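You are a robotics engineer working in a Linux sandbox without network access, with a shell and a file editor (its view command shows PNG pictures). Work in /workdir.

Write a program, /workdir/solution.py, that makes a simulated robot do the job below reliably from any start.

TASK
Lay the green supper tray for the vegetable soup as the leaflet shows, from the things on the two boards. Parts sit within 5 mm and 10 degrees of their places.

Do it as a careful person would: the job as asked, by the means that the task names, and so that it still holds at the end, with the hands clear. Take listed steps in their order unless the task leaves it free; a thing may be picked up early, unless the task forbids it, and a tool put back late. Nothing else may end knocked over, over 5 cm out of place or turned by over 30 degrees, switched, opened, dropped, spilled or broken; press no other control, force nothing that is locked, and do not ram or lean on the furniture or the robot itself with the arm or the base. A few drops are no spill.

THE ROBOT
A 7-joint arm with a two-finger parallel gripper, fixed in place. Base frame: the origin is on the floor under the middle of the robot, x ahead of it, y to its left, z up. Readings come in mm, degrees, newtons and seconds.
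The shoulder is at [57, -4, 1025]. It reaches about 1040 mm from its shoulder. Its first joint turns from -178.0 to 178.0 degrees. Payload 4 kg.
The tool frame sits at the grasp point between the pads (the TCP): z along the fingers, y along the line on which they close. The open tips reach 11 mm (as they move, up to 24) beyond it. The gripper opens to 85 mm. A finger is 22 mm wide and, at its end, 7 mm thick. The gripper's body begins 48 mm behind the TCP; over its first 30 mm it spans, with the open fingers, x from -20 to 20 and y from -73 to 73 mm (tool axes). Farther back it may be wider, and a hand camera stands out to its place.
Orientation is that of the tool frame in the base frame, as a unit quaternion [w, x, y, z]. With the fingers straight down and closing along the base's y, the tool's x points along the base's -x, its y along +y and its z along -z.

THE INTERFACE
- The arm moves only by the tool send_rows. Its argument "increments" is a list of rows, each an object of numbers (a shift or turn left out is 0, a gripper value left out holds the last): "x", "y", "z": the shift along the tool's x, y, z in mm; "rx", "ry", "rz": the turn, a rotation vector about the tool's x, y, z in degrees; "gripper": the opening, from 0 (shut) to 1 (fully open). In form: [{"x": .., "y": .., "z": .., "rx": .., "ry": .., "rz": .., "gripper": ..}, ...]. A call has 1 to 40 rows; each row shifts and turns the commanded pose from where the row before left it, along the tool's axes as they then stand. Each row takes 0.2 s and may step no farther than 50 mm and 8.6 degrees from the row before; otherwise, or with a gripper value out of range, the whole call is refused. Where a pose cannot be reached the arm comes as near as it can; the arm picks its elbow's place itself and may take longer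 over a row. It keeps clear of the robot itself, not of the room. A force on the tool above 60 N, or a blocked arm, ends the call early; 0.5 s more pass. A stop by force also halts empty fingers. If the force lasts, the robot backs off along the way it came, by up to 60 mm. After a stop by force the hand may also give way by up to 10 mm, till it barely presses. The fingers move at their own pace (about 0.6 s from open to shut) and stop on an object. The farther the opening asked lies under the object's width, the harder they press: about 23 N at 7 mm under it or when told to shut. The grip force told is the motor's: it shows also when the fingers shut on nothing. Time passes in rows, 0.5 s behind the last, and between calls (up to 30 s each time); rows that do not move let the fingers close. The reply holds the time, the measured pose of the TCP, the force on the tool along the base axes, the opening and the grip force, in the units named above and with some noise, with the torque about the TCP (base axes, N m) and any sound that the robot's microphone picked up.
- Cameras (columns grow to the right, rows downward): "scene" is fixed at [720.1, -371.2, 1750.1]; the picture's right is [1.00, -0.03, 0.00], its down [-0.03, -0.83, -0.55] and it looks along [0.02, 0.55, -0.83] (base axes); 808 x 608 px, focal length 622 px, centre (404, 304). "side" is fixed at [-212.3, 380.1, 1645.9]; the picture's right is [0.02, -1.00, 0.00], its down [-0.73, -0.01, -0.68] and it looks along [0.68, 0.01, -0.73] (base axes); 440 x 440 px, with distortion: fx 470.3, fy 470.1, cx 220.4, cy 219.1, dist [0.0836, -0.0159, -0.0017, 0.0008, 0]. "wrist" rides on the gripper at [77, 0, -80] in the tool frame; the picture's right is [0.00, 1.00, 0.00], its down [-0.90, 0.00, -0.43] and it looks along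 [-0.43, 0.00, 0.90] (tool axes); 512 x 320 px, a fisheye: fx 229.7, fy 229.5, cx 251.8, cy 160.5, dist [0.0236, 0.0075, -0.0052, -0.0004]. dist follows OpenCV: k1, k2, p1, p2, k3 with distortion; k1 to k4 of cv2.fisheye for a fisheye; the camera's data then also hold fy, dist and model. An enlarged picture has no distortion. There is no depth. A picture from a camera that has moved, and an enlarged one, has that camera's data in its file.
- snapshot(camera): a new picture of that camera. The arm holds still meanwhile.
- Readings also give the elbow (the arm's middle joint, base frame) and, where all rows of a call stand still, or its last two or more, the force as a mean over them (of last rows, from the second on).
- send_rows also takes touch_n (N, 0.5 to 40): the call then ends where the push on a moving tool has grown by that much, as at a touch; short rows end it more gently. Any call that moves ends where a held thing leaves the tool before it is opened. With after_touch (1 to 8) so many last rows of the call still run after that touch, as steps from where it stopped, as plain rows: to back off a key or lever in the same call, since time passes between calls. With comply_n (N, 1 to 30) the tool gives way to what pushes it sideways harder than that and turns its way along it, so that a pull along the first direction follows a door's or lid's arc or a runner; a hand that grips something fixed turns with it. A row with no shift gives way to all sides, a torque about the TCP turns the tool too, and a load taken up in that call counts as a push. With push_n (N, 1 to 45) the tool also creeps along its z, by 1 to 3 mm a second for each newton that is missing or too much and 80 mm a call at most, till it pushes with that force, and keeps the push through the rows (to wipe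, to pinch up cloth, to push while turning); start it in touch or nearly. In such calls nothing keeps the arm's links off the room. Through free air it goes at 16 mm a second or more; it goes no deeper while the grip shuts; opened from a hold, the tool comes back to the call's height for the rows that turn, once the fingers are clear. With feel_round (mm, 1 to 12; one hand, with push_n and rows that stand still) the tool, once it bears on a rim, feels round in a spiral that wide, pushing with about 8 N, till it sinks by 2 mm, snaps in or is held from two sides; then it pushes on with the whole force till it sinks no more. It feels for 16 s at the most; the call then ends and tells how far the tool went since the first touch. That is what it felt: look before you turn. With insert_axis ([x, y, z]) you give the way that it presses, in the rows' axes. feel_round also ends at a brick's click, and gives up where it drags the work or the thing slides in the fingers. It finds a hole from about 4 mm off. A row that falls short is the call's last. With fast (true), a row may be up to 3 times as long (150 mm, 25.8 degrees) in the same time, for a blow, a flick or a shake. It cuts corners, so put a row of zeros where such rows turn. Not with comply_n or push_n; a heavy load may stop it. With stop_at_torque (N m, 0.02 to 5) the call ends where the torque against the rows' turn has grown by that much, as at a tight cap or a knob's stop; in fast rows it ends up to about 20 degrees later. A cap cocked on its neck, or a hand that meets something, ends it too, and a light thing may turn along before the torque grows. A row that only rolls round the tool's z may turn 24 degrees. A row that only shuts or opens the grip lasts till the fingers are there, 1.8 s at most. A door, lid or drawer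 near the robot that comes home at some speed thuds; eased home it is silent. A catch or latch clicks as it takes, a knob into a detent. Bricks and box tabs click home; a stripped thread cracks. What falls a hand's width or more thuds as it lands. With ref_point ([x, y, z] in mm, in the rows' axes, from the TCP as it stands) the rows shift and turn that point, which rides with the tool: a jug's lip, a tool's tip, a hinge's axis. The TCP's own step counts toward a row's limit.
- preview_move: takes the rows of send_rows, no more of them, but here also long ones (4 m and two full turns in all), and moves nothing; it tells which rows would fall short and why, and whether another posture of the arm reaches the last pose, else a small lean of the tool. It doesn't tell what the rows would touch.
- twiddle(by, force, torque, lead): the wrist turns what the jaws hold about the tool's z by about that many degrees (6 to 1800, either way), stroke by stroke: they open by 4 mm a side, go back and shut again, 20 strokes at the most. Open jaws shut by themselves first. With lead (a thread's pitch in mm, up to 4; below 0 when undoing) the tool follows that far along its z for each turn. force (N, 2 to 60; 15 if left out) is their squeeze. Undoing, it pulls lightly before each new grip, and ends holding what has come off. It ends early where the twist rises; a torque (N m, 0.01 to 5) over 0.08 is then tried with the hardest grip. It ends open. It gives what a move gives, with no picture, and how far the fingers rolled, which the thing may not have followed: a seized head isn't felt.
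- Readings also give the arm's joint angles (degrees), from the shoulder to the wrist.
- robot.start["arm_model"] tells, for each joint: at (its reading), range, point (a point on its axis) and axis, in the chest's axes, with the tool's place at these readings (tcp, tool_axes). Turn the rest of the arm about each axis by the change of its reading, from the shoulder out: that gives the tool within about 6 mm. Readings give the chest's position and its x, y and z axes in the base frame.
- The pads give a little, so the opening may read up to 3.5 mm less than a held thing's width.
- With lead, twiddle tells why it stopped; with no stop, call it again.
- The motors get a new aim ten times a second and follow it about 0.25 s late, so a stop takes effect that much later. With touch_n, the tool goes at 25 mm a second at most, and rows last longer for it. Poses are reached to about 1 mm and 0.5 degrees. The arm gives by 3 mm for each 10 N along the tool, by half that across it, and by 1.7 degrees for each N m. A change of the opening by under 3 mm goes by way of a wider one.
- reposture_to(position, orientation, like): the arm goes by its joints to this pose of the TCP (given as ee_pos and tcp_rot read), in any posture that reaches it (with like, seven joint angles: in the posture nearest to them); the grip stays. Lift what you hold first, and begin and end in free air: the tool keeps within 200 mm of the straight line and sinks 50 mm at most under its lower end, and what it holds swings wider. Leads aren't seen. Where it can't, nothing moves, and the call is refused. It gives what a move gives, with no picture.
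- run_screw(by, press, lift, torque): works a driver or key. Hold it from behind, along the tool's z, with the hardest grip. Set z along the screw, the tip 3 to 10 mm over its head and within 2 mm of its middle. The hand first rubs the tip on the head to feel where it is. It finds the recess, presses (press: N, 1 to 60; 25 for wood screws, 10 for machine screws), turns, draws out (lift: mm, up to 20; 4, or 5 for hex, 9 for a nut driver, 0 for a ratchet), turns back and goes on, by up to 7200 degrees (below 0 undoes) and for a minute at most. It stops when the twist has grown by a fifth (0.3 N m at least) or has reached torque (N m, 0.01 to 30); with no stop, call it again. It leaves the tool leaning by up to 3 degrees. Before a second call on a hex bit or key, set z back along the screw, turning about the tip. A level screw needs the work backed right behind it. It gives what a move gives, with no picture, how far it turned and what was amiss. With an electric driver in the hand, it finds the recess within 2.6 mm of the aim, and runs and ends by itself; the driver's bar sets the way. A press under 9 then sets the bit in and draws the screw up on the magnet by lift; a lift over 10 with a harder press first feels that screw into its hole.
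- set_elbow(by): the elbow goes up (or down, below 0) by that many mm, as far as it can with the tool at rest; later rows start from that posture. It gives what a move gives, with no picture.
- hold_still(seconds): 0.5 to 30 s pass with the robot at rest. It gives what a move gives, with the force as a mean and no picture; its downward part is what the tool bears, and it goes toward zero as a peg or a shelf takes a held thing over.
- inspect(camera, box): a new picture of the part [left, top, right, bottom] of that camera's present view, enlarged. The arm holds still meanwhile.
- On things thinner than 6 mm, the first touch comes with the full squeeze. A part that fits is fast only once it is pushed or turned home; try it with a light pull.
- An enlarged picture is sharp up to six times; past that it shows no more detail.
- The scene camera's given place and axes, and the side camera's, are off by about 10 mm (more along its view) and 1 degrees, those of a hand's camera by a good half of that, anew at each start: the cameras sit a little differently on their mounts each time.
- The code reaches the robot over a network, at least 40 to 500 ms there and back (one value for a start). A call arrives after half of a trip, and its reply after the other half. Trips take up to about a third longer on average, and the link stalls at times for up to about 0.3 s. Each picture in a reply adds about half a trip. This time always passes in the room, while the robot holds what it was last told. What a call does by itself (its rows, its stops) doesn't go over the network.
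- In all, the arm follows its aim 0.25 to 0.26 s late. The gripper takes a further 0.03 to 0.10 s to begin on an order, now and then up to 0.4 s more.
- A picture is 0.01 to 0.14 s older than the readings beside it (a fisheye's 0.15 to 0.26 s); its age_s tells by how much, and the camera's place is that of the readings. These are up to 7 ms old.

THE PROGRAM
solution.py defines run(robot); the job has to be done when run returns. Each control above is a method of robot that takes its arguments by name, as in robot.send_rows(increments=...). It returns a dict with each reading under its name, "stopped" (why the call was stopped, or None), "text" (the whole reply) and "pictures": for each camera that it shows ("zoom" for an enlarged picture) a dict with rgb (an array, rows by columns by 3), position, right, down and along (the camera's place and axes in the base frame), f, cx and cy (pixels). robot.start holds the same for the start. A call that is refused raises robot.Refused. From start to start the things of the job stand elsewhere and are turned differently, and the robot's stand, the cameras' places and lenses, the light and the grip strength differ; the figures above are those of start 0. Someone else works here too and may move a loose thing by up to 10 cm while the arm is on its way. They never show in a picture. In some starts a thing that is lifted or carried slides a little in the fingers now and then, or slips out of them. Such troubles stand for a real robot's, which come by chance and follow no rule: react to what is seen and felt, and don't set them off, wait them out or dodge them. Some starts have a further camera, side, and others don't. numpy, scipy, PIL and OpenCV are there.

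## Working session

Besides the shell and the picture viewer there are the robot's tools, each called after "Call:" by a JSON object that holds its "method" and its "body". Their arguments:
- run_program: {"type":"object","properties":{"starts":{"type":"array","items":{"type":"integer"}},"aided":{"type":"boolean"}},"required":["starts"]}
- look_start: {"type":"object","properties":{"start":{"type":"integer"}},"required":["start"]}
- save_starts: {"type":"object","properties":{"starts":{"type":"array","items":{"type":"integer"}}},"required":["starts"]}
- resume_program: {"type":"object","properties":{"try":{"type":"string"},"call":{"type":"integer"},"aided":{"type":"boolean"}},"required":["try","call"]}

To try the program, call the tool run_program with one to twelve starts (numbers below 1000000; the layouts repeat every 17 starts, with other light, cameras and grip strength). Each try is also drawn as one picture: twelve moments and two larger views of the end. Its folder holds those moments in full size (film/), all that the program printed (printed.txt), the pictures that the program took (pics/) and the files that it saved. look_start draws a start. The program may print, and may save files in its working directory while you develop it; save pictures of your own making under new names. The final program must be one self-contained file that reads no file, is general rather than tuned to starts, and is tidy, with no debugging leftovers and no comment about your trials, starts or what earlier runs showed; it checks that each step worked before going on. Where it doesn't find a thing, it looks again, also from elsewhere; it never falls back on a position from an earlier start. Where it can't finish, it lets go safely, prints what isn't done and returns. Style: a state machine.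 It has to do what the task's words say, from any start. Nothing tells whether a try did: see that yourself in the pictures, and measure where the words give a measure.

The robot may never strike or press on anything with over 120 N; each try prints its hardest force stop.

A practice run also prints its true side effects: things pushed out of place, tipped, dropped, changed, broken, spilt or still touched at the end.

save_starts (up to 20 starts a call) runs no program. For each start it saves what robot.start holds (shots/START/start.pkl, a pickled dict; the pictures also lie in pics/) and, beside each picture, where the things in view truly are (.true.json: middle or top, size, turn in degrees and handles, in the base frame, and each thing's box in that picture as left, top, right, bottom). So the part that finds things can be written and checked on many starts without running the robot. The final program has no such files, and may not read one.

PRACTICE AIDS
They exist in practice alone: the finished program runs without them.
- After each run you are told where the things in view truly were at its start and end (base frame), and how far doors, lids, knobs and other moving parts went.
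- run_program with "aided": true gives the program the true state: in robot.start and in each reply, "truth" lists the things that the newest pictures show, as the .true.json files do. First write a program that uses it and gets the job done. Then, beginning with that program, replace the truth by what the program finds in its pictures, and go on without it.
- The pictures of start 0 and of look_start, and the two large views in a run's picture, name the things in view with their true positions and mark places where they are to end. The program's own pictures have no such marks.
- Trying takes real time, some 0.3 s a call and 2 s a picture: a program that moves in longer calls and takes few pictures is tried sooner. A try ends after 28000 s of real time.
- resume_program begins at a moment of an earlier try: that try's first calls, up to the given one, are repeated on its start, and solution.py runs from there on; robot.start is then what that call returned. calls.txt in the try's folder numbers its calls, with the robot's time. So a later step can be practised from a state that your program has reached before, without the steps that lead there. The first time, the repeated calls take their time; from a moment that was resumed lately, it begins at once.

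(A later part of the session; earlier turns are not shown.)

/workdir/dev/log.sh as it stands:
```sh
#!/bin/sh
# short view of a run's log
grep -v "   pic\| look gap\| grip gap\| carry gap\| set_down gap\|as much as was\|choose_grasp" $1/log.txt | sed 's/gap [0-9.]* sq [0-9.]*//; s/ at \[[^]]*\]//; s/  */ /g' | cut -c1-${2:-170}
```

Call:
{"method": "run_program", "body": {"starts": [2,3,5], "aided": true}}

```text
start 2: the program ran to its end; ended at 1017 s after 439 calls; force stops 0; side effects: none; picture: runs/014_start2/film.png
truly, at the start (base frame, mm): green supper tray middle [534.0, 337.0, 738.0], turned -47.0 degrees; cruet block middle [795.0, 137.0, 752.0], turned -48.0 degrees; olive oil cruet middle [683.0, 150.0, 797.0], turned -48.0 degrees; salt pot middle [631.0, 103.0, 769.0], turned -48.0 degrees; pepper pot middle [730.0, 98.0, 769.0], turned -48.0 degrees; almond oil cruet middle [678.0, 51.0, 797.0], turned -48.0 degrees; yellow saucer middle [251.0, 651.0, 749.0], turned -42.0 degrees; yellow bowl middle [361.0, 554.0, 766.0], turned -42.0 degrees; toast rack middle [288.0, 474.0, 754.0], turned 48.0 degrees; toast half middle [749.0, -44.0, 768.0], turned -48.0 degrees; toast half middle [776.0, -19.0, 768.0], turned -48.0 degrees; toast half middle [803.0, 5.0, 768.0], turned -48.0 degrees; yellow spoon middle [190.0, 560.0, 750.0], turned -42.0 degrees; beech board middle [760.0, 71.0, 742.0], turned -48.0 degrees
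truly, at the end (base frame, mm): green supper tray middle [534.0, 337.0, 738.0], turned -47.0 degrees; cruet block middle [584.0, 382.0, 747.0], turned -47.0 degrees; olive oil cruet middle [534.0, 436.0, 798.0], turned -50.0 degrees; salt pot middle [569.0, 400.0, 770.0], turned -53.0 degrees; pepper pot middle [601.0, 365.0, 770.0], turned -50.0 degrees; almond oil cruet middle [633.0, 328.0, 798.0], turned -49.0 degrees; yellow saucer middle [455.0, 378.0, 744.0], turned -28.0 degrees; yellow bowl middle [454.0, 377.0, 765.0], turned -42.0 degrees; toast rack middle [579.0, 243.0, 749.0], turned -47.0 degrees; toast half middle [560.0, 228.0, 769.0], turned -47.0 degrees; toast half middle [579.0, 243.0, 769.0], turned 133.0 degrees; toast half middle [598.0, 260.0, 769.0], turned -47.0 degrees; yellow spoon middle [517.0, 302.0, 745.0], turned -137.0 degrees; beech board middle [760.0, 71.0, 742.0], turned -48.0 degrees; bread plate middle [728.0, 468.0, 749.0], turned -45.0 degrees; bread slice middle [746.0, 473.0, 769.0]
The tray is laid.
t 1017.0 cpu 317 relaid ['saucer']

start 3: the program ran to its end; ended at 1242 s after 468 calls; force stops 0; side effects: none; picture: runs/014_start3/film.png
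truly, at the start (base frame, mm): green supper tray middle [552.0, 319.0, 738.0], turned -46.0 degrees; cruet block middle [787.0, 130.0, 752.0], turned -44.0 degrees; olive oil cruet middle [673.0, 135.0, 797.0], turned -44.0 degrees; salt pot middle [625.0, 84.0, 769.0], turned -44.0 degrees; pepper pot middle [724.0, 86.0, 769.0], turned -44.0 degrees; almond oil cruet middle [675.0, 36.0, 797.0], turned -44.0 degrees; yellow saucer middle [269.0, 634.0, 749.0], turned -46.0 degrees; yellow bowl middle [373.0, 530.0, 766.0], turned -46.0 degrees; toast rack middle [295.0, 455.0, 754.0], turned 44.0 degrees; toast half middle [754.0, -53.0, 768.0], turned -44.0 degrees; toast half middle [779.0, -27.0, 768.0], turned -44.0 degrees; toast half middle [804.0, -1.0, 768.0], turned -44.0 degrees; yellow spoon middle [203.0, 547.0, 750.0], turned -46.0 degrees; beech board middle [292.0, 556.0, 734.0], turned -46.0 degrees
truly, at the end (base frame, mm): green supper tray middle [552.0, 319.0, 738.0], turned -46.0 degrees; cruet block middle [601.0, 365.0, 747.0], turned -46.0 degrees; olive oil cruet middle [551.0, 419.0, 798.0], turned -45.0 degrees; salt pot middle [585.0, 383.0, 770.0], turned -46.0 degrees; pepper pot middle [618.0, 347.0, 770.0], turned -40.0 degrees; almond oil cruet middle [651.0, 311.0, 798.0], turned -44.0 degrees; yellow saucer middle [514.0, 316.0, 744.0], turned -19.0 degrees; yellow bowl middle [514.0, 318.0, 765.0], turned -46.0 degrees; toast rack middle [598.0, 227.0, 749.0], turned -46.0 degrees; toast half middle [579.0, 210.0, 769.0], turned -46.0 degrees; toast half middle [599.0, 226.0, 769.0], turned -46.0 degrees; toast half middle [616.0, 245.0, 769.0], turned -46.0 degrees; yellow spoon middle [203.0, 547.0, 750.0], turned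 -46.0 degrees; beech board middle [292.0, 556.0, 734.0], turned -46.0 degrees; tumbler middle [268.0, 863.0, 776.0], turned -45.0 degrees; tumbler middle [389.0, 813.0, 776.0], turned -45.0 degrees
cruet block: it is no longer where it was
saucer: the arm fell short
saucer: the arm fell short
saucer: the arm fell short
spoon: the hand cannot get at it
spoon: the hand cannot get at it
spoon: the hand cannot get at it
spoon: the hand cannot get at it
spoon: the hand cannot get at it
spoon: the hand cannot get at it
spoon: the hand cannot get at it
Not done: spoon.
t 1241.7 cpu 382 relaid []

start 5: the program ran to its end; ended at 809 s after 312 calls; force stops 0; side effects: marrow piece was pushed out of place; potato piece was pushed out of place; potato piece was pushed out of place; potato piece was pushed out of place; potato piece was pushed out of place; potato piece was pushed out of place; picture: runs/014_start5/film.png
truly, at the start (base frame, mm): green supper tray middle [540.0, 299.0, 738.0], turned -37.0 degrees; cruet block middle [809.0, 131.0, 752.0], turned -44.0 degrees; olive oil cruet middle [695.0, 137.0, 797.0], turned -44.0 degrees; salt pot middle [646.0, 87.0, 769.0], turned -44.0 degrees; pepper pot middle [745.0, 88.0, 769.0], turned -44.0 degrees; almond oil cruet middle [696.0, 38.0, 797.0], turned -44.0 degrees; yellow saucer middle [254.0, 644.0, 749.0], turned -38.0 degrees; yellow bowl middle [371.0, 555.0, 766.0], turned -38.0 degrees; toast rack middle [305.0, 470.0, 754.0], turned 52.0 degrees; toast half middle [774.0, -52.0, 768.0], turned -44.0 degrees; toast half middle [799.0, -26.0, 768.0], turned -44.0 degrees; toast half middle [824.0, 0.0, 768.0], turned -44.0 degrees; yellow spoon middle [201.0, 549.0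, 750.0], turned -38.0 degrees; beech board middle [288.0, 570.0, 734.0], turned -38.0 degrees
truly, at the end (base frame, mm): green supper tray middle [609.0, 350.0, 738.0], turned -60.0 degrees; cruet block middle [685.0, 379.0, 759.0], turned -60.0 degrees; olive oil cruet middle [685.0, 452.0, 799.0], turned -86.0 degrees; salt pot middle [684.0, 407.0, 778.0], turned -59.0 degrees; pepper pot middle [709.0, 364.0, 778.0], turned -60.0 degrees; almond oil cruet middle [753.0, 332.0, 800.0], turned -67.0 degrees; yellow saucer middle [223.0, 649.0, 749.0], turned -9.0 degrees; yellow bowl middle [371.0, 555.0, 766.0], turned -38.0 degrees; toast rack middle [305.0, 470.0, 754.0], turned 52.0 degrees; toast half middle [774.0, -52.0, 768.0], turned -44.0 degrees; toast half middle [799.0, -26.0, 768.0], turned -44.0 degrees; toast half middle [824.0, 0.0, 768.0], turned -44.0 degrees; yellow spoon middle [201.0, 549.0, 750.0], turned -38.0 degrees; beech board middle [288.0, 570.0, 734.0], turned -38.0 degrees; tumbler middle [389.0, 813.0, 776.0], turned -45.0 degrees; tumbler middle [268.0, 863.0, 776.0], turned -45.0 degrees
cruet block: it slipped out of the fingers
saucer: it is not to be seen in the hand
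saucer: it is not to be seen in the hand
saucer: it is not to be seen in the hand
saucer: it is not to be seen in the hand
saucer: it is not to be seen in the hand
saucer: it is not to be seen in the hand
saucer: it slipped out of the fingers
Not done: saucer, bowl, toast rack, far toast, middle toast, near toast, spoon.
t 808.9 cpu 275 relaid []
```

```bash
cd /workdir; sh dev/log.sh runs/014_start5 | sed -n '22,200p'
```

```text
 106.5 search spoon n3 0.00/0.00/0.0 NOTGOOD lean 0 ERR [-201. -549. -739.] tilt 0/23 yaw 38.0 6.9s
 106.5 search spoon n3 0.91/0.78/3.0 lean 0 ERR [ 1.5 -0.6 0.5] tilt 0/23 yaw -0.3 6.1s
 145.3 track cruet block n1 0.83/0.53/1.0 lean 0 moved 0.3 ERR [0. 1.1 0.5] tilt 0/0 yaw -0.3 0.7s
 145.3 cruet block reach score 22.2 pick -44 [-14. -14. 0.] place -37
 155.7 track cruet block n1 0.89/0.58/1.0 lean 0 moved 0.6 ERR [-0.2 0.5 0.5] tilt 0/0 yaw -0.3 0.8s
 172.6 !! stopped in row 6: the held thing left the tool; the commanded pose is [] [787.0, 152.9, 801.2] [0.5, -0.6, 0.0]
 172.6 SETBACK it slipped out of the fingers
 172.6 cruet block recover 
 199.6 track cruet block n3 0.06/0.00/0.8 NOTGOOD lean 2 moved 0.8 ERR [-262.6 255.1 -4.8] tilt 2/0 yaw 6.7 2.1s
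 199.6 search cruet block n3 0.87/0.58/3.0 lean 0 ERR [ 0.3 0.4 -0.2] tilt 0/0 yaw -0.4 5.1s
 226.8 track cruet block n3 0.87/0.58/3.0 lean 0 moved 0.2 ERR [ 0.1 0.5 -0. ] tilt 0/0 yaw -0.4 2.4s
 226.8 cruet block reach score 28.1 pick -44 [-21. -21. 0.] place -37
 240.4 track cruet block n1 0.86/0.56/0.8 lean 0 moved 0.1 ERR [-0. 0.4 0.5] tilt 0/0 yaw -0.4 0.7s
 258.0 track cruet block n1 0.88/0.54/0.7 lean 0 moved 0.9 ERR [-0.5 0.5 -0.6] tilt 0/0 yaw -0.4 0.7s
 258.0 route [(845, 98, 36), (808, 134, 41), (772, 169, 97), (735, 205, 87), (698, 240, 36), (662, 275, 36), (625, 311, 36), (588, 346, 36)] 0.5s
 272.2 track cruet block n1 0.93/0.59/0.7 lean 0 moved 0.1 ERR [ 0.3 0.4 -0.2] tilt 0/1 yaw 0.1 0.6s
 282.4 cruet block release seat err [-0.1 0.5 0.1] F [0.3 0.5 0.8]
 293.3 track cruet block n1 0.93/0.53/1.0 lean 0 moved 0.4 ERR [-0.2 0.4 -0.3] tilt 0/0 yaw 0.4 0.6s
 293.3 cruet block next_step misplaced [0.7 0.2] out/side -0.3 0.3 ERR [-0.2 0.4 -0.3] tilt 0/0 yaw 0.4
 299.5 track salt pot n1 0.84/0.88/1.0 lean 0 moved 0.3 ERR [0.6 0.4 1. ] tilt 0/0 0.6s
 299.5 salt pot reach score 28.2 pick -0 [0. 0. 0.] place 8
 310.7 track salt pot n1 0.73/0.65/1.0 lean 0 moved 0.8 ERR [1.4 0.5 1. ] tilt 0/0 0.7s
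 329.0 track salt pot n1 0.64/0.58/0.7 lean 1 moved 1.3 ERR [-0.4 0.6 -0.6] tilt 1/0 0.7s
 329.0 route [(646, 88, 36), (631, 126, 36), (613, 162, 36), (593, 198, 23), (573, 234, 23), (559, 272, 23), (554, 313, 49), (559, 356, 49)] 0.4s
 341.8 track salt pot n1 0.79/0.75/0.7 lean 0 moved 0.3 ERR [ 0.2 0.5 -1. ] tilt 0/0 0.7s
 352.5 salt pot release seat err [-0.8 1.2 0.5] F [-0.4 -0.5 0.6]
 362.0 track salt pot n1 0.91/0.93/1.0 lean 0 moved 2.1 ERR [ 0.2 0.7 -0.3] tilt 0/0 0.6s
 362.0 salt pot next_step misplaced [2.1 0. ] out/side -0.1 2.1 ERR [ 0.2 0.7 -0.3] tilt 0/0
 368.8 track pepper pot n1 0.72/0.60/1.0 lean 0 moved 0.6 ERR [0.8 1.2 1. ] tilt 0/0 0.6s
 368.8 search pepper pot n1 0.72/0.61/1.0 lean 0 ERR [0.8 1.2 1. ] tilt 0/0 0.7s
 368.8 pepper pot reach score 26.3 pick 0 [-0. -0. 0.] place 8
 380.0 track pepper pot n1 0.82/0.40/1.0 lean 0 moved 0.5 ERR [1.2 0.9 1. ] tilt 0/0 0.7s
 396.5 track pepper pot n1 0.82/0.33/0.7 lean 1 moved 1.4 ERR [-0.4 0.6 -0.8] tilt 1/0 0.7s
 396.5 route [(744, 89, 36), (746, 138, 29), (744, 184, 29), (733, 226, 35), (712, 261, 36), (682, 291, 49), (643, 316, 49), (600, 339, 53)] 0.4s
 409.3 track pepper pot n1 0.83/0.52/0.7 lean 1 moved 0.5 ERR [-0.3 0.4 -0.8] tilt 1/1 0.7s
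 420.1 pepper pot release seat err [ 0.6 -0.4 -0.4] F [-0.4 -1.1 -0.8]
 429.6 track pepper pot n1 0.76/0.76/1.0 lean 0 moved 1.1 ERR [ 0.2 1.1 -0.3] tilt 0/0 0.6s
 429.6 pepper pot next_step misplaced [1.1 0. ] out/side 1.1 -0.2 ERR [ 0.2 1.1 -0.3] tilt 0/0
 435.7 track olive oil cruet n1 0.83/0.58/1.0 lean 0 moved 0.3 ERR [0.4 0.5 0.5] tilt 0/0 0.6s
 435.7 olive oil cruet reach score 34.8 pick -0 [-0. -0. 0.] place -7
 445.8 track olive oil cruet n1 0.80/0.66/1.0 lean 0 moved 0.4 ERR [0.8 0.6 0.5] tilt 0/0 0.6s
 457.5 track olive oil cruet n1 0.70/0.64/0.8 lean 0 moved 0.8 ERR [-0.1 -0.1 0.5] tilt 0/0 0.8s
 457.5 route [(695, 138, 36), (668, 168, 36), (635, 194, 36), (599, 219, 23), (563, 243, 23), (534, 272, 23), (516, 309, 34), (515, 356, 85)] 0.5s
 471.6 track olive oil cruet n1 0.74/0.59/0.8 lean 0 moved 0.3 ERR [0.3 0.7 0.2] tilt 0/0 0.8s
 482.2 olive oil cruet release seat err [-0.4 1.5 1.6] F [-0.6 0.9 -0.6]
 493.1 track olive oil cruet n1 0.79/0.71/1.0 lean 0 moved 1.4 ERR [-0.2 0.2 -0.8] tilt 0/0 0.6s
 493.1 olive oil cruet next_step misplaced [1.4 0. ] out/side -0.5 1.3 ERR [-0.2 0.2 -0.8] tilt 0/0
 500.3 track almond oil cruet n1 0.82/0.82/1.0 lean 0 moved 0.5 ERR [0.9 0.9 0.5] tilt 0/0 0.6s
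 500.3 almond oil cruet reach score 35.1 pick 0 [-0. -0. 0.] place -7
 510.1 track almond oil cruet n1 0.74/0.91/1.0 lean 0 moved 0.2 ERR [1. 0.7 0.5] tilt 0/0 0.6s
 526.6 track almond oil cruet n1 0.81/0.81/0.8 lean 0 moved 0.5 ERR [-0.3 -0.2 0.6] tilt 0/0 0.8s
 526.6 route [(697, 39, 37), (702, 82, 29), (704, 124, 29), (700, 165, 29), (691, 205, 36), (676, 244, 48), (656, 282, 49)] 0.4s
 537.9 track almond oil cruet n1 0.82/0.75/0.8 lean 0 moved 0.3 ERR [0.1 0.3 0.5] tilt 0/0 0.8s
 548.6 almond oil cruet release seat err [0.5 0.4 1.2] F [-0.4 -0.2 0.6]
 559.0 track almond oil cruet n1 0.79/0.77/1.0 lean 0 moved 0.7 ERR [ 0.1 0.1 -0.8] tilt 0/0 0.5s
 559.0 almond oil cruet next_step misplaced [0.7 0. ] out/side 0.7 0.3 ERR [ 0.1 0.1 -0.8] tilt 0/0
 566.9 track saucer n1 0.82/0.92/1.0 lean 0 moved 0.3 ERR [0.9 0.7 0.5] tilt 0/0 0.6s
 566.9 saucer reach score 23.9 pick -15 [ 43. -12. 0.] place -7
 580.4 track saucer n1 0.86/0.94/0.8 lean 0 moved 1.3 ERR [ 1. -0.6 0.5] tilt 0/0 0.6s
 592.9 track saucer n1 0.96/0.95/0.8 lean 13 moved 2.0 ERR [ 0.6 -0.2 0.1] tilt 13/13 0.8s
 592.9 route [(255, 643, 29), (261, 588, 71), (283, 544, 82), (310, 503, 83), (340, 463, 83), (371, 425, 73), (404, 387, 37), (437, 350, 41)] 0.6s
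 606.2 track saucer n1 0.91/0.91/0.8 lean 13 moved 1.1 ERR [ 0.5 -0.3 1.2] tilt 13/14 0.8s
 606.2 track tray n1 0.98/0.78/0.2 NOTGOOD lean 0 moved 0.9 ERR [0. 0.4 0.5] tilt 0/0 yaw 0.1 0.8s
 606.2 search tray n1 0.53/0.67/0.3 lean 0 ERR [36.2 38.9 0.5] tilt 0/0 yaw -89.7 1.0s
 606.2 route [(455, 328, 40), (471, 338, 39), (487, 348, 36), (502, 358, 33), (518, 367, 31), (534, 377, 27), (549, 387, 24), (565, 397, 25), (581, 407, 34), (596, 417, 4
 621.6 track saucer n1 0.34/0.88/0.9 NOTGOOD lean 12 moved 6.6 ERR [ -4.4 -0.8 -11.5] tilt 12/5 0.8s
 621.6 track saucer n1 0.40/0.92/0.8 NOTGOOD lean 10 moved 14.1 ERR [ 3.1 5.5 -17.7] tilt 10/5 0.2s
 621.6 SETBACK it is not to be seen in the hand
 621.6 saucer recover 
 624.9 route [(604, 422, 51), (604, 422, 51), (604, 422, 39), (604, 422, 39), (604, 422, 39), (604, 422, 39), (604, 422, 39), (604, 422, 39), (604, 422, 39)] 0.2s
 632.1 track saucer n1 0.35/0.87/0.9 NOTGOOD lean 11 moved 7.1 ERR [ -5.7 -1.9 -10.2] tilt 11/5 0.8s
 632.1 track saucer n1 0.37/0.91/0.8 NOTGOOD lean 9 moved 13.6 ERR [ 2.8 4. -16.5] tilt 9/5 0.2s
 632.1 SETBACK it is not to be seen in the hand
 632.1 saucer recover 
 635.3 route [(604, 422, 51), (604, 422, 51), (604, 422, 39), (604, 422, 39), (604, 422, 39), (604, 422, 39), (604, 422, 39), (604, 422, 39), (604, 422, 39)] 0.2s
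 642.6 track saucer n1 0.34/0.87/0.9 NOTGOOD lean 11 moved 5.5 ERR [ -4.1 -1.2 -13.1] tilt 11/5 0.8s
 642.6 track saucer n1 0.41/0.92/0.8 lean 10 moved 15.6 ERR [ 3.7 5.5 -19.6] tilt 10/5 0.2s
 642.6 SETBACK it is not to be seen in the hand
 642.6 saucer recover 
 645.7 saucer put_back 
 645.7 route [(604, 422, 51), (568, 459, 35), (530, 494, 37), (491, 526, 45), (450, 555, 75), (407, 581, 83), (362, 603, 84), (314, 622, 82), (266, 640, 58)] 0.7s
 672.5 track saucer n1 0.86/0.93/1.0 lean 0 moved 4.1 ERR [0.7 0.1 0. ] tilt 0/0 0.6s
 672.5 saucer reach score 21.9 pick 165 [ 44. -12. 0.] place 113
 686.6 track saucer n1 0.85/0.95/0.8 lean 0 moved 0.7 ERR [ 0.4 -0.6 0. ] tilt 0/0 0.6s
 702.4 track saucer n1 0.94/0.95/0.8 lean 12 moved 3.4 ERR [ 0.1 -0.4 -0. ] tilt 12/13 0.8s
 702.4 route [(250, 643, 31), (312, 634, 77), (364, 608, 83), (412, 576, 82), (459, 542, 78), (505, 506, 36), (550, 469, 36), (595, 431, 35)] 0.6s
 715.6 track saucer n1 0.39/0.72/0.8 NOTGOOD lean 11 moved 15.2 ERR [ 2.3 -13.7 -5.1] tilt 11/15 0.8s
 715.6 track saucer n1 0.90/0.78/0.9 lean 15 moved 26.4 ERR [ 0.2 0.8 -0.4] tilt 15/15 0.3s
 715.6 track tray n1 0.14/0.62/0.2 NOTGOOD lean 0 moved 1.9 ERR [-31. -11.7 0.5] tilt 0/0 yaw -66.6 0.6s
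 715.6 search tray n1 0.95/0.66/0.3 lean 0 ERR [-0.3 -0.1 0.5] tilt 0/0 yaw -0.3 0.7s
 715.6 route [(592, 441, 145), (587, 437, 145), (581, 434, 144), (575, 430, 143), (569, 427, 140), (564, 423, 139), (558, 420, 136), (552, 417, 133), (547, 413, 129), (54
 729.6 track saucer n1 0.44/0.58/0.9 lean 12 moved 11.9 ERR [-5.5 11.6 -0.1] tilt 12/25 0.7s
 729.6 track saucer n1 0.89/0.05/0.8 NOTGOOD lean 24 moved 8.9 ERR [-0.9 0.3 0.5] tilt 24/25 0.2s
 729.6 SETBACK it is not to be seen in the hand
 729.6 saucer recover 
 732.6 route [(541, 410, 51), (541, 410, 51), (541, 410, 36), (541, 410, 36), (541, 410, 36), (541, 410, 36), (541, 410, 36), (541, 410, 36), (541, 410, 36)] 0.2s
 738.5 track saucer n1 0.33/0.80/0.9 NOTGOOD lean 14 moved 3.3 ERR [-4.4 5.1 7. ] tilt 14/25 0.6s
 738.5 track saucer n1 0.28/0.48/0.9 NOTGOOD lean 11 moved 3.5 ERR [-3.8 6.8 6.7] tilt 11/25 0.2s
 738.5 SETBACK it is not to be seen in the hand
 738.5 saucer recover 
 741.5 route [(541, 410, 51), (541, 410, 51), (541, 410, 36), (541, 410, 36), (541, 410, 36), (541, 410, 36), (541, 410, 36), (541, 410, 36), (541, 410, 36)] 0.2s
 744.2 track saucer n1 0.46/0.50/0.9 lean 13 moved 11.3 ERR [ 2. 10.5 -0.4] tilt 13/25 0.7s
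 744.2 track saucer n1 0.93/0.04/0.8 NOTGOOD lean 24 moved 9.0 ERR [-0.7 -0. 1.1] tilt 24/25 0.2s
 744.2 SETBACK it is not to be seen in the hand
 744.2 saucer recover 
 747.3 saucer put_back 
 747.3 route [(541, 410, 51), (492, 431, 36), (445, 454, 72), (401, 480, 83), (359, 510, 83), (320, 543, 83), (284, 581, 83), (249, 620, 59)] 0.5s
 775.6 track saucer n1 0.89/0.92/1.0 lean 0 moved 26.4 ERR [ 0.8 0.3 -0.1] tilt 0/0 0.6s
 775.6 saucer reach score 23.0 pick 0 [50. 0. 0.] place -15
 788.1 track saucer n1 0.87/0.95/0.8 lean 0 moved 0.1 ERR [ 0.8 0.1 -0.1] tilt 0/0 0.6s
 804.0 SETBACK it slipped out of the fingers
 804.0 saucer give_up 
 804.0 saucer withdraw 
 808.9 FINAL [('cruet ', 0.7, 0.2), ('salt p', 2.1, 0.0), ('pepper', 1.1, 0.0), ('olive ', 1.4, 0.0), ('almond', 0.7, 0.0), ('saucer', 395.7, 0.3), ('bowl', 172.2, 0.3), 
```

View /workdir/runs/014_start5/film.png

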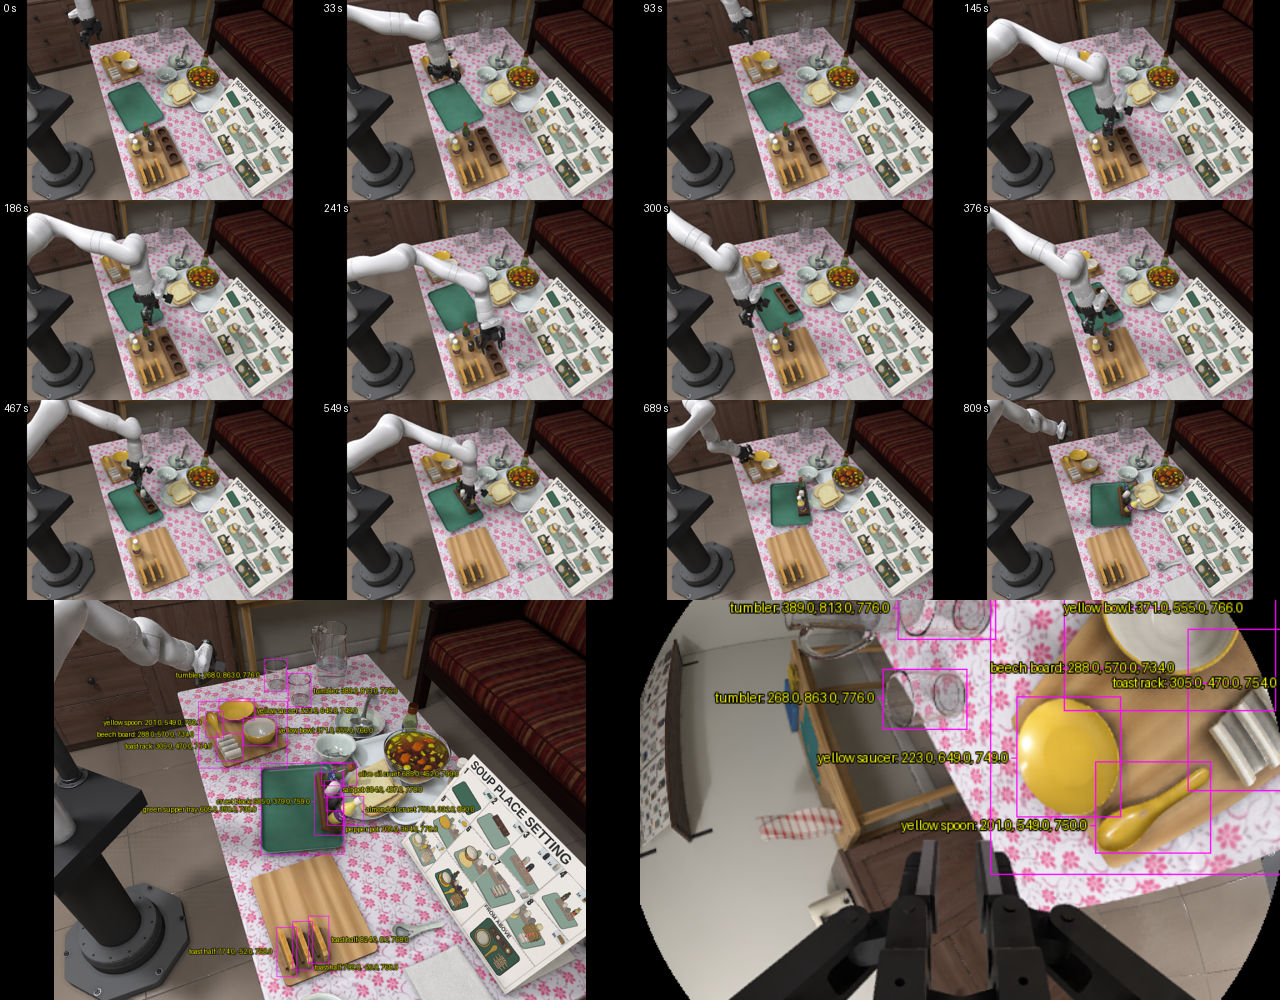

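```bash
cd /workdir; sh dev/log.sh runs/014_start3 | sed -n '/almond oil cruet next_step/,$p' | cut -c1-150 | head -120
```

```text
 491.5 almond oil cruet next_step misplaced [1.7 0. ] out/side 0.2 -1.7 ERR [-0.6 0.5 -0.5] tilt 0/0
 499.5 track saucer n1 0.81/0.91/1.0 lean 0 moved 0.5 ERR [0.5 0.5 0.8] tilt 0/0 0.6s
 499.5 saucer reach score 23.8 pick -15 [ 43. -12. 0.] place -16
 512.8 track saucer n1 0.84/0.94/0.8 lean 0 moved 1.7 ERR [ 0. -1.2 0.8] tilt 0/0 0.6s
 530.8 track saucer n1 0.95/0.95/0.8 lean 13 moved 1.5 ERR [-1. 0. -0.1] tilt 13/13 0.8s
 530.8 route [(269, 634, 29), (275, 587, 72), (295, 550, 83), (319, 517, 83), (346, 485, 83), (375, 455, 83), (405, 426, 80), (435, 397, 43), (466, 36
 542.0 track saucer n1 0.93/0.93/0.8 lean 14 moved 0.5 ERR [-0.5 -0.2 1.2] tilt 14/14 0.8s
 542.0 track tray n1 0.95/0.79/0.2 NOTGOOD lean 0 moved 0.8 ERR [ 0.1 -0.3 0.8] tilt 0/0 yaw 0.0 0.9s
 542.0 search tray n1 0.61/0.71/0.3 lean 0 ERR [-35. 36.1 0.8] tilt 0/0 yaw 0.0 1.0s
 542.0 route [(473, 360, 39), (469, 365, 40), (465, 369, 40), (460, 374, 40), (456, 378, 39), (451, 383, 39), (447, 387, 39), (443, 392, 39), (438, 39
 554.2 track saucer n1 0.94/0.93/0.8 lean 13 moved 0.8 ERR [-0.3 -1.1 1.3] tilt 13/13 0.9s
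 554.2 track tray n1 0.73/0.73/0.2 NOTGOOD lean 0 moved 1.4 ERR [-36. 37. 0.8] tilt 0/0 yaw -0.2 0.7s
 554.2 search tray n1 0.57/0.64/0.3 lean 0 ERR [ 0.4 74.9 0.8] tilt 0/0 yaw 90.0 1.0s
 554.2 route [(438, 396, 150), (440, 378, 149), (433, 352, 145), (422, 322, 141), (412, 293, 123), (413, 275, 95), (435, 275, 70), (481, 298, 48)] 0.3
 565.6 !! ['out of reach, approached as far as the arm can: row 31 (row 31: joint 6 at its end (1 is at the shoulder); short by 6.0 mm and 1.0 degrees
 565.6 SETBACK the arm fell short
 565.6 saucer recover 
 567.5 route [(493, 304, 66), (495, 305, 66), (498, 307, 51), (500, 308, 42), (502, 310, 42), (504, 311, 40), (507, 312, 40), (509, 314, 40), (511, 31
 569.0 !! ['out of reach, approached as far as the arm can: row 1 (row 1: joint 6 at its end (1 is at the shoulder); short by 4.0 mm and 1.0 degrees)'
 569.0 SETBACK the arm fell short
 569.0 saucer recover 
 570.9 route [(493, 305, 84), (495, 307, 84), (497, 308, 70), (500, 309, 55), (502, 310, 42), (504, 311, 42), (507, 313, 42), (509, 314, 40), (511, 31
 572.8 !! ['out of reach, approached as far as the arm can: row 2 (row 2: joint 6 at its end (1 is at the shoulder); short by 11.0 mm and 2.0 degrees)
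 572.8 SETBACK the arm fell short
 572.8 saucer recover 
 574.8 saucer put_back 
 574.8 route [(495, 305, 104), (422, 324, 129), (382, 365, 119), (352, 414, 80), (328, 466, 83), (307, 521, 84), (288, 577, 76), (270, 633, 31)] 1.0s
 604.7 reposture [79. 35. 12. 66. -7. 68. -1.]
 609.6 track saucer n1 0.84/0.92/1.0 lean 0 moved 0.3 ERR [-0.2 1. 0.5] tilt 0/0 0.5s
 609.6 saucer reach score 23.5 pick -15 [ 43. -12. 0.] place 14
 621.7 track saucer n1 0.86/0.94/0.8 lean 0 moved 1.2 ERR [-0.4 -0.2 0.5] tilt 0/0 0.6s
 639.9 track saucer n1 0.95/0.94/0.8 lean 13 moved 1.6 ERR [-0.8 -0.3 -0.3] tilt 13/13 0.8s
 639.9 route [(270, 634, 30), (295, 580, 79), (321, 529, 83), (351, 480, 83), (386, 435, 124), (425, 393, 144), (469, 355, 145), (514, 317, 120)] 0.7s
 657.9 track saucer n1 0.90/0.91/0.8 lean 13 moved 0.8 ERR [-0.3 -1.2 1.6] tilt 13/14 0.6s
 668.4 saucer release seat err [ 0.6 0.1 -0.4] F [-0.1 0. -1.3]
 683.9 reposture [32. 20. -5. 92. 3. 57. -6.]
 689.0 track saucer n1 0.94/0.90/1.0 lean 0 moved 2.4 ERR [ 0.1 0.5 -0. ] tilt 0/0 0.6s
 689.0 DOUBT olive oil cruet
 689.0 track olive oil cruet n1 0.08/0.24/0.8 NOTGOOD lean 0 moved 1.3 ERR [-97.3 -27. -0.5] tilt 0/0 0.2s
 689.0 search olive oil cruet n1 0.56/0.68/0.9 lean 0 ERR [ 0.4 4. -6. ] tilt 0/0 0.8s
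 689.0 DOUBT salt pot
 689.0 track salt pot n1 0.22/0.14/0.5 NOTGOOD lean 0 moved 22.7 ERR [-117.3 52.5 -0. ] tilt 0/0 0.2s
 689.0 search salt pot n1 0.54/0.80/1.0 lean 0 ERR [ 2.3 2.4 -5.5] tilt 0/0 0.7s
 689.0 saucer next_step misplaced [2.4 0. ] out/side -2.4 0.4 ERR [ 0.1 0.5 -0. ] tilt 0/0
 697.4 track bowl n1 0.92/0.83/1.0 lean 0 moved 0.2 ERR [-0.3 -0.1 0.8] tilt 0/0 0.6s
 697.4 DOUBT cruet block
 697.4 track cruet block n1 0.28/0.01/0.8 NOTGOOD lean 0 moved 13.8 ERR [-98.4 90.4 -0. ] tilt 0/0 yaw 89.3 0.4s
 697.4 search cruet block n1 0.00/0.00/0.0 NOTGOOD lean 0 ERR [-94.8 77.1 -0. ] tilt 0/0 yaw 89.8 1.2s
 718.4 track cruet block n3 0.21/0.01/2.4 NOTGOOD lean 11 moved 9.8 ERR [-101.1 84.2 -2.1] tilt 11/0 yaw 89.7 2.4s
 718.4 search cruet block n3 0.69/0.42/2.1 lean 1 ERR [-0.6 0.6 0.3] tilt 1/0 yaw -0.1 4.8s
 746.2 track cruet block n3 0.65/0.42/2.5 lean 3 moved 0.6 ERR [-0.4 1.1 0. ] tilt 3/0 yaw -0.1 2.5s
 746.2 DOUBT tray
 746.2 track tray n3 0.26/0.52/1.8 NOTGOOD lean 0 moved 1.4 ERR [ 1.9 75. 0.8] tilt 0/0 yaw 89.5 0.8s
 746.2 search tray n3 0.89/0.82/1.8 lean 0 ERR [-0.2 0.5 0.8] tilt 0/0 yaw 0.0 2.8s
 746.2 DOUBT saucer
 746.2 track saucer n3 0.09/0.30/2.0 NOTGOOD lean 0 moved 11.8 ERR [-30.8 49.6 -0. ] tilt 0/0 0.7s
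 746.2 search saucer n3 0.94/0.72/2.9 lean 0 ERR [-0.1 0.4 -0. ] tilt 0/0 2.2s
 746.2 DOUBT olive oil cruet
 746.2 track olive oil cruet n3 0.42/0.68/2.7 lean 0 moved 2.7 ERR [-1.9 2.6 -6. ] tilt 0/0 0.8s
 746.2 search olive oil cruet n3 0.69/0.66/2.7 lean 0 ERR [-0.8 0.6 0.4] tilt 0/0 2.0s
 746.2 DOUBT almond oil cruet
 746.2 track almond oil cruet n3 0.16/0.20/1.8 NOTGOOD lean 0 moved 10.2 ERR [-98.5 175. -0.5] tilt 0/0 0.8s
 746.2 search almond oil cruet n3 0.00/0.00/0.0 NOTGOOD lean 0 ERR [-90.5 181.4 -0.5] tilt 0/0 2.0s
 781.3 track almond oil cruet n3 0.72/0.71/1.4 lean 0 moved 2.6 ERR [-1.1 0.2 1.7] tilt 0/0 2.6s
 805.6 track almond oil cruet n3 0.76/0.83/2.8 lean 0 moved 0.9 ERR [-0.5 0.5 1. ] tilt 0/0 2.6s
 805.6 DOUBT salt pot
 805.6 track salt pot n3 0.52/0.94/2.1 lean 0 moved 3.6 ERR [-1.3 2. -5.5] tilt 0/0 0.6s
 805.6 search salt pot n3 0.00/0.00/0.0 NOTGOOD lean 0 ERR [ 2.3 2.4 -5.5] tilt 0/0 2.0s
 805.6 DOUBT pepper pot
 805.6 track pepper pot n3 0.16/0.11/1.1 NOTGOOD lean 0 moved 18.0 ERR [-80.1 101.1 -0. ] tilt 0/0 0.6s
 805.6 search pepper pot n3 0.00/0.00/0.0 NOTGOOD lean 0 ERR [-93.7 113. -0. ] tilt 0/0 2.1s
 834.5 track pepper pot n3 0.64/0.70/2.1 lean 1 moved 2.2 ERR [ 0.5 0.5 -0.1] tilt 1/0 2.3s
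 857.9 track pepper pot n3 0.64/0.72/2.4 lean 2 moved 1.2 ERR [0. 1.5 0.1] tilt 2/0 2.3s
 857.9 bowl reach score 35.5 pick 60 [-4. -8. 0.] place 59
 872.9 track bowl n1 0.89/0.76/0.9 lean 0 moved 0.3 ERR [-0.4 0.2 0.8] tilt 0/0 0.7s
 887.9 track bowl n1 0.87/0.68/0.7 lean 1 moved 1.6 ERR [-0.4 -0.6 -0.6] tilt 1/0 0.8s
 887.9 route [(372, 529, 36), (389, 504, 29), (406, 478, 29), (423, 453, 36), (440, 427, 36), (457, 402, 41), (474, 376, 41), (491, 351, 41), (508, 32
 897.2 track bowl n1 0.86/0.78/0.7 lean 0 moved 0.2 ERR [-0.3 -0.9 -0.4] tilt 0/1 0.8s
 903.5 bowl release seat err [ 0.2 1. -1.1] F [0.1 1. 0.6]
 913.2 track bowl n1 0.91/0.81/1.0 lean 0 moved 1.7 ERR [-0.4 0.1 0.5] tilt 0/0 0.6s
 913.2 DOUBT salt pot
 913.2 track salt pot n1 0.71/0.92/0.7 lean 0 moved 2.9 ERR [ 1.6 2.2 -5.5] tilt 0/0 0.2s
 913.2 search salt pot n1 0.29/0.57/0.4 NOTGOOD lean 0 ERR [35.5 52. -8.7] tilt 0/0 0.7s
 913.2 bowl next_step misplaced [1.7 0. ] out/side 1.2 -1.2 ERR [-0.4 0.1 0.5] tilt 0/0
 920.6 track toast rack n1 0.69/0.90/1.0 lean 0 moved 0.8 ERR [0. 0.1 1.3] tilt 0/0 yaw 0.0 0.4s
 920.6 search toast rack n1 0.69/0.90/1.0 lean 0 ERR [0. 0.2 1.3] tilt 0/0 yaw 0.0 2.1s
 920.6 toast rack reach score 25.1 pick 134 [4. 3. 0.] place 44
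 932.7 track toast rack n1 0.69/0.77/1.0 lean 0 moved 0.7 ERR [ 0.2 -0.5 1.3] tilt 0/0 yaw -0.1 0.5s
 932.7 search toast rack n1 0.68/0.87/1.0 lean 0 ERR [ 0.1 -0.5 1.3] tilt 0/0 yaw -0.2 2.3s
 953.7 track toast rack n1 0.75/0.81/0.9 lean 0 moved 1.3 ERR [ 0. -0.7 -0.7] tilt 0/0 yaw 0.0 0.6s
 953.7 route [(296, 454, 37), (335, 421, 35), (372, 385, 36), (407, 347, 68), (443, 310, 82), (482, 277, 82), (526, 251, 82), (576, 233, 82)] 0.5s
 968.5 track toast rack n1 0.73/0.69/0.9 lean 0 moved 0.7 ERR [-0.9 -0.1 -0.8] tilt 0/0 yaw -0.1 0.6s
 976.1 toast rack release seat err [ 0.1 -0.4 -0.2] F [0.1 0.3 0.3]
 985.2 track toast rack n1 0.63/0.75/1.0 lean 0 moved 0.8 ERR [ 0.3 -0.1 0.5] tilt 0/0 yaw -0.1 0.4s
 985.2 search toast rack n1 0.63/0.75/1.0 lean 0 ERR [ 0.3 -0.1 0.5] tilt 0/0 yaw -0.1 1.9s
 985.2 toast rack next_step misplaced [0.8 0.1] out/side 0.7 -0.4 ERR [ 0.3 -0.1 0.5] tilt 0/0 yaw -0.1
 993.8 track far toast n1 0.87/0.79/1.0 lean 0 moved 0.5 ERR [-1. 0.7 0.8] tilt 0/0 yaw 0.2 0.3s
 993.8 far toast reach score 17.9 pick -44 [-14. -14. 0.] place -47
1002.4 track far toast n1 0.84/0.80/1.0 lean 0 moved 0.5 ERR [-0.5 0.7 0.8] tilt 0/0 yaw 0.3 0.3s
1020.5 track far toast n1 0.87/0.82/0.6 lean 0 moved 2.3 ERR [-0.1 0.8 -1.5] tilt 0/1 yaw 0.1 0.4s
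1020.5 route [(804, 0, 46), (817, 62, 29), (801, 101, 29), (775, 133, 29), (743, 160, 29), (708, 185, 39), (671, 209, 54), (634, 232, 55)] 0.4s
1034.2 track far toast n1 0.92/0.73/0.6 lean 4 moved 1.1 ERR [-0.3 0.8 -0.7] tilt 4/4 yaw 0.3 0.4s
1045.7 far toast release seat err [-0.5 0.5 -0.5] F [0.1 0.3 1.7]
1057.2 track far toast n1 0.94/0.77/1.0 lean 0 moved 0.4 ERR [-0.5 0.9 -0. ] tilt 0/0 yaw -0.1 0.3s
1057.2 DOUBT salt pot
1057.2 track salt pot n1 0.72/0.93/0.5 lean 0 moved 3.0 ERR [-1. 3.7 -5.5] tilt 0/0 0.4s
1057.2 search salt pot n1 0.25/0.71/0.3 NOTGOOD lean 0 ERR [ 84.6 -37.6 -8.7] tilt 0/0 0.4s
1057.2 far toast next_step misplaced [0.4 0.1] out/side -0.4 0.1 ERR [-0.5 0.9 -0. ] tilt 0/0 yaw -0.1
1064.3 track middle toast n1 0.88/0.79/1.0 lean 0 moved 0.3 ERR [-0.6 0.7 0.8] tilt 0/0 yaw 0.2 0.3s
1064.3 middle toast reach score 16.2 pick -44 [-10. -11. 0.] place -47
1072.6 track middle toast n1 0.79/0.81/1.0 lean 0 moved 0.6 ERR [-0.2 0.3 0.8] tilt 0/0 yaw 0.2 0.3s
1087.5 track middle toast n1 0.83/0.82/0.6 lean 0 moved 2.4 ERR [ 0.2 1.2 -1.8] tilt 0/0 yaw 0.4 0.4s
1087.5 route [(779, -26, 47), (755, 6, 43), (732, 39, 43), (709, 71, 29), (685, 104, 29), (662, 136, 36), (638, 169, 55), (615, 202, 54)] 0.4s
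1101.4 track middle toast n1 0.89/0.75/0.6 lean 4 moved 1.0 ERR [-0.5 1.1 -1.4] tilt 4/4 yaw -0.2 0.5s
1113.0 middle toast release seat err [-0.1 -0.4 -0.5] F [0.2 0.1 0.2]
1124.4 track middle toast n1 0.93/0.77/1.0 lean 0 moved 1.0 ERR [-0.2 1. -0. ] tilt 0/0 yaw -0.3 0.3s
1124.4 middle toast next_step misplaced [1. 0.3] out/side 0.9 -0.2 ERR [-0.2 1. -0. ] tilt 0/0 yaw -0.3
1131.0 track near toast n1 0.80/0.78/1.0 lean 0 moved 0.5 ERR [0.2 1.5 0.8] tilt 0/0 yaw 0.4 0.3s
1131.0 near toast reach score 23.8 pick -44 [-7. -7. 0.] place -46
1139.7 track near toast n1 0.74/0.81/1.0 lean 0 moved 0.6 ERR [0.3 0.9 0.8] tilt 0/0 yaw 0.2 0.4s
```

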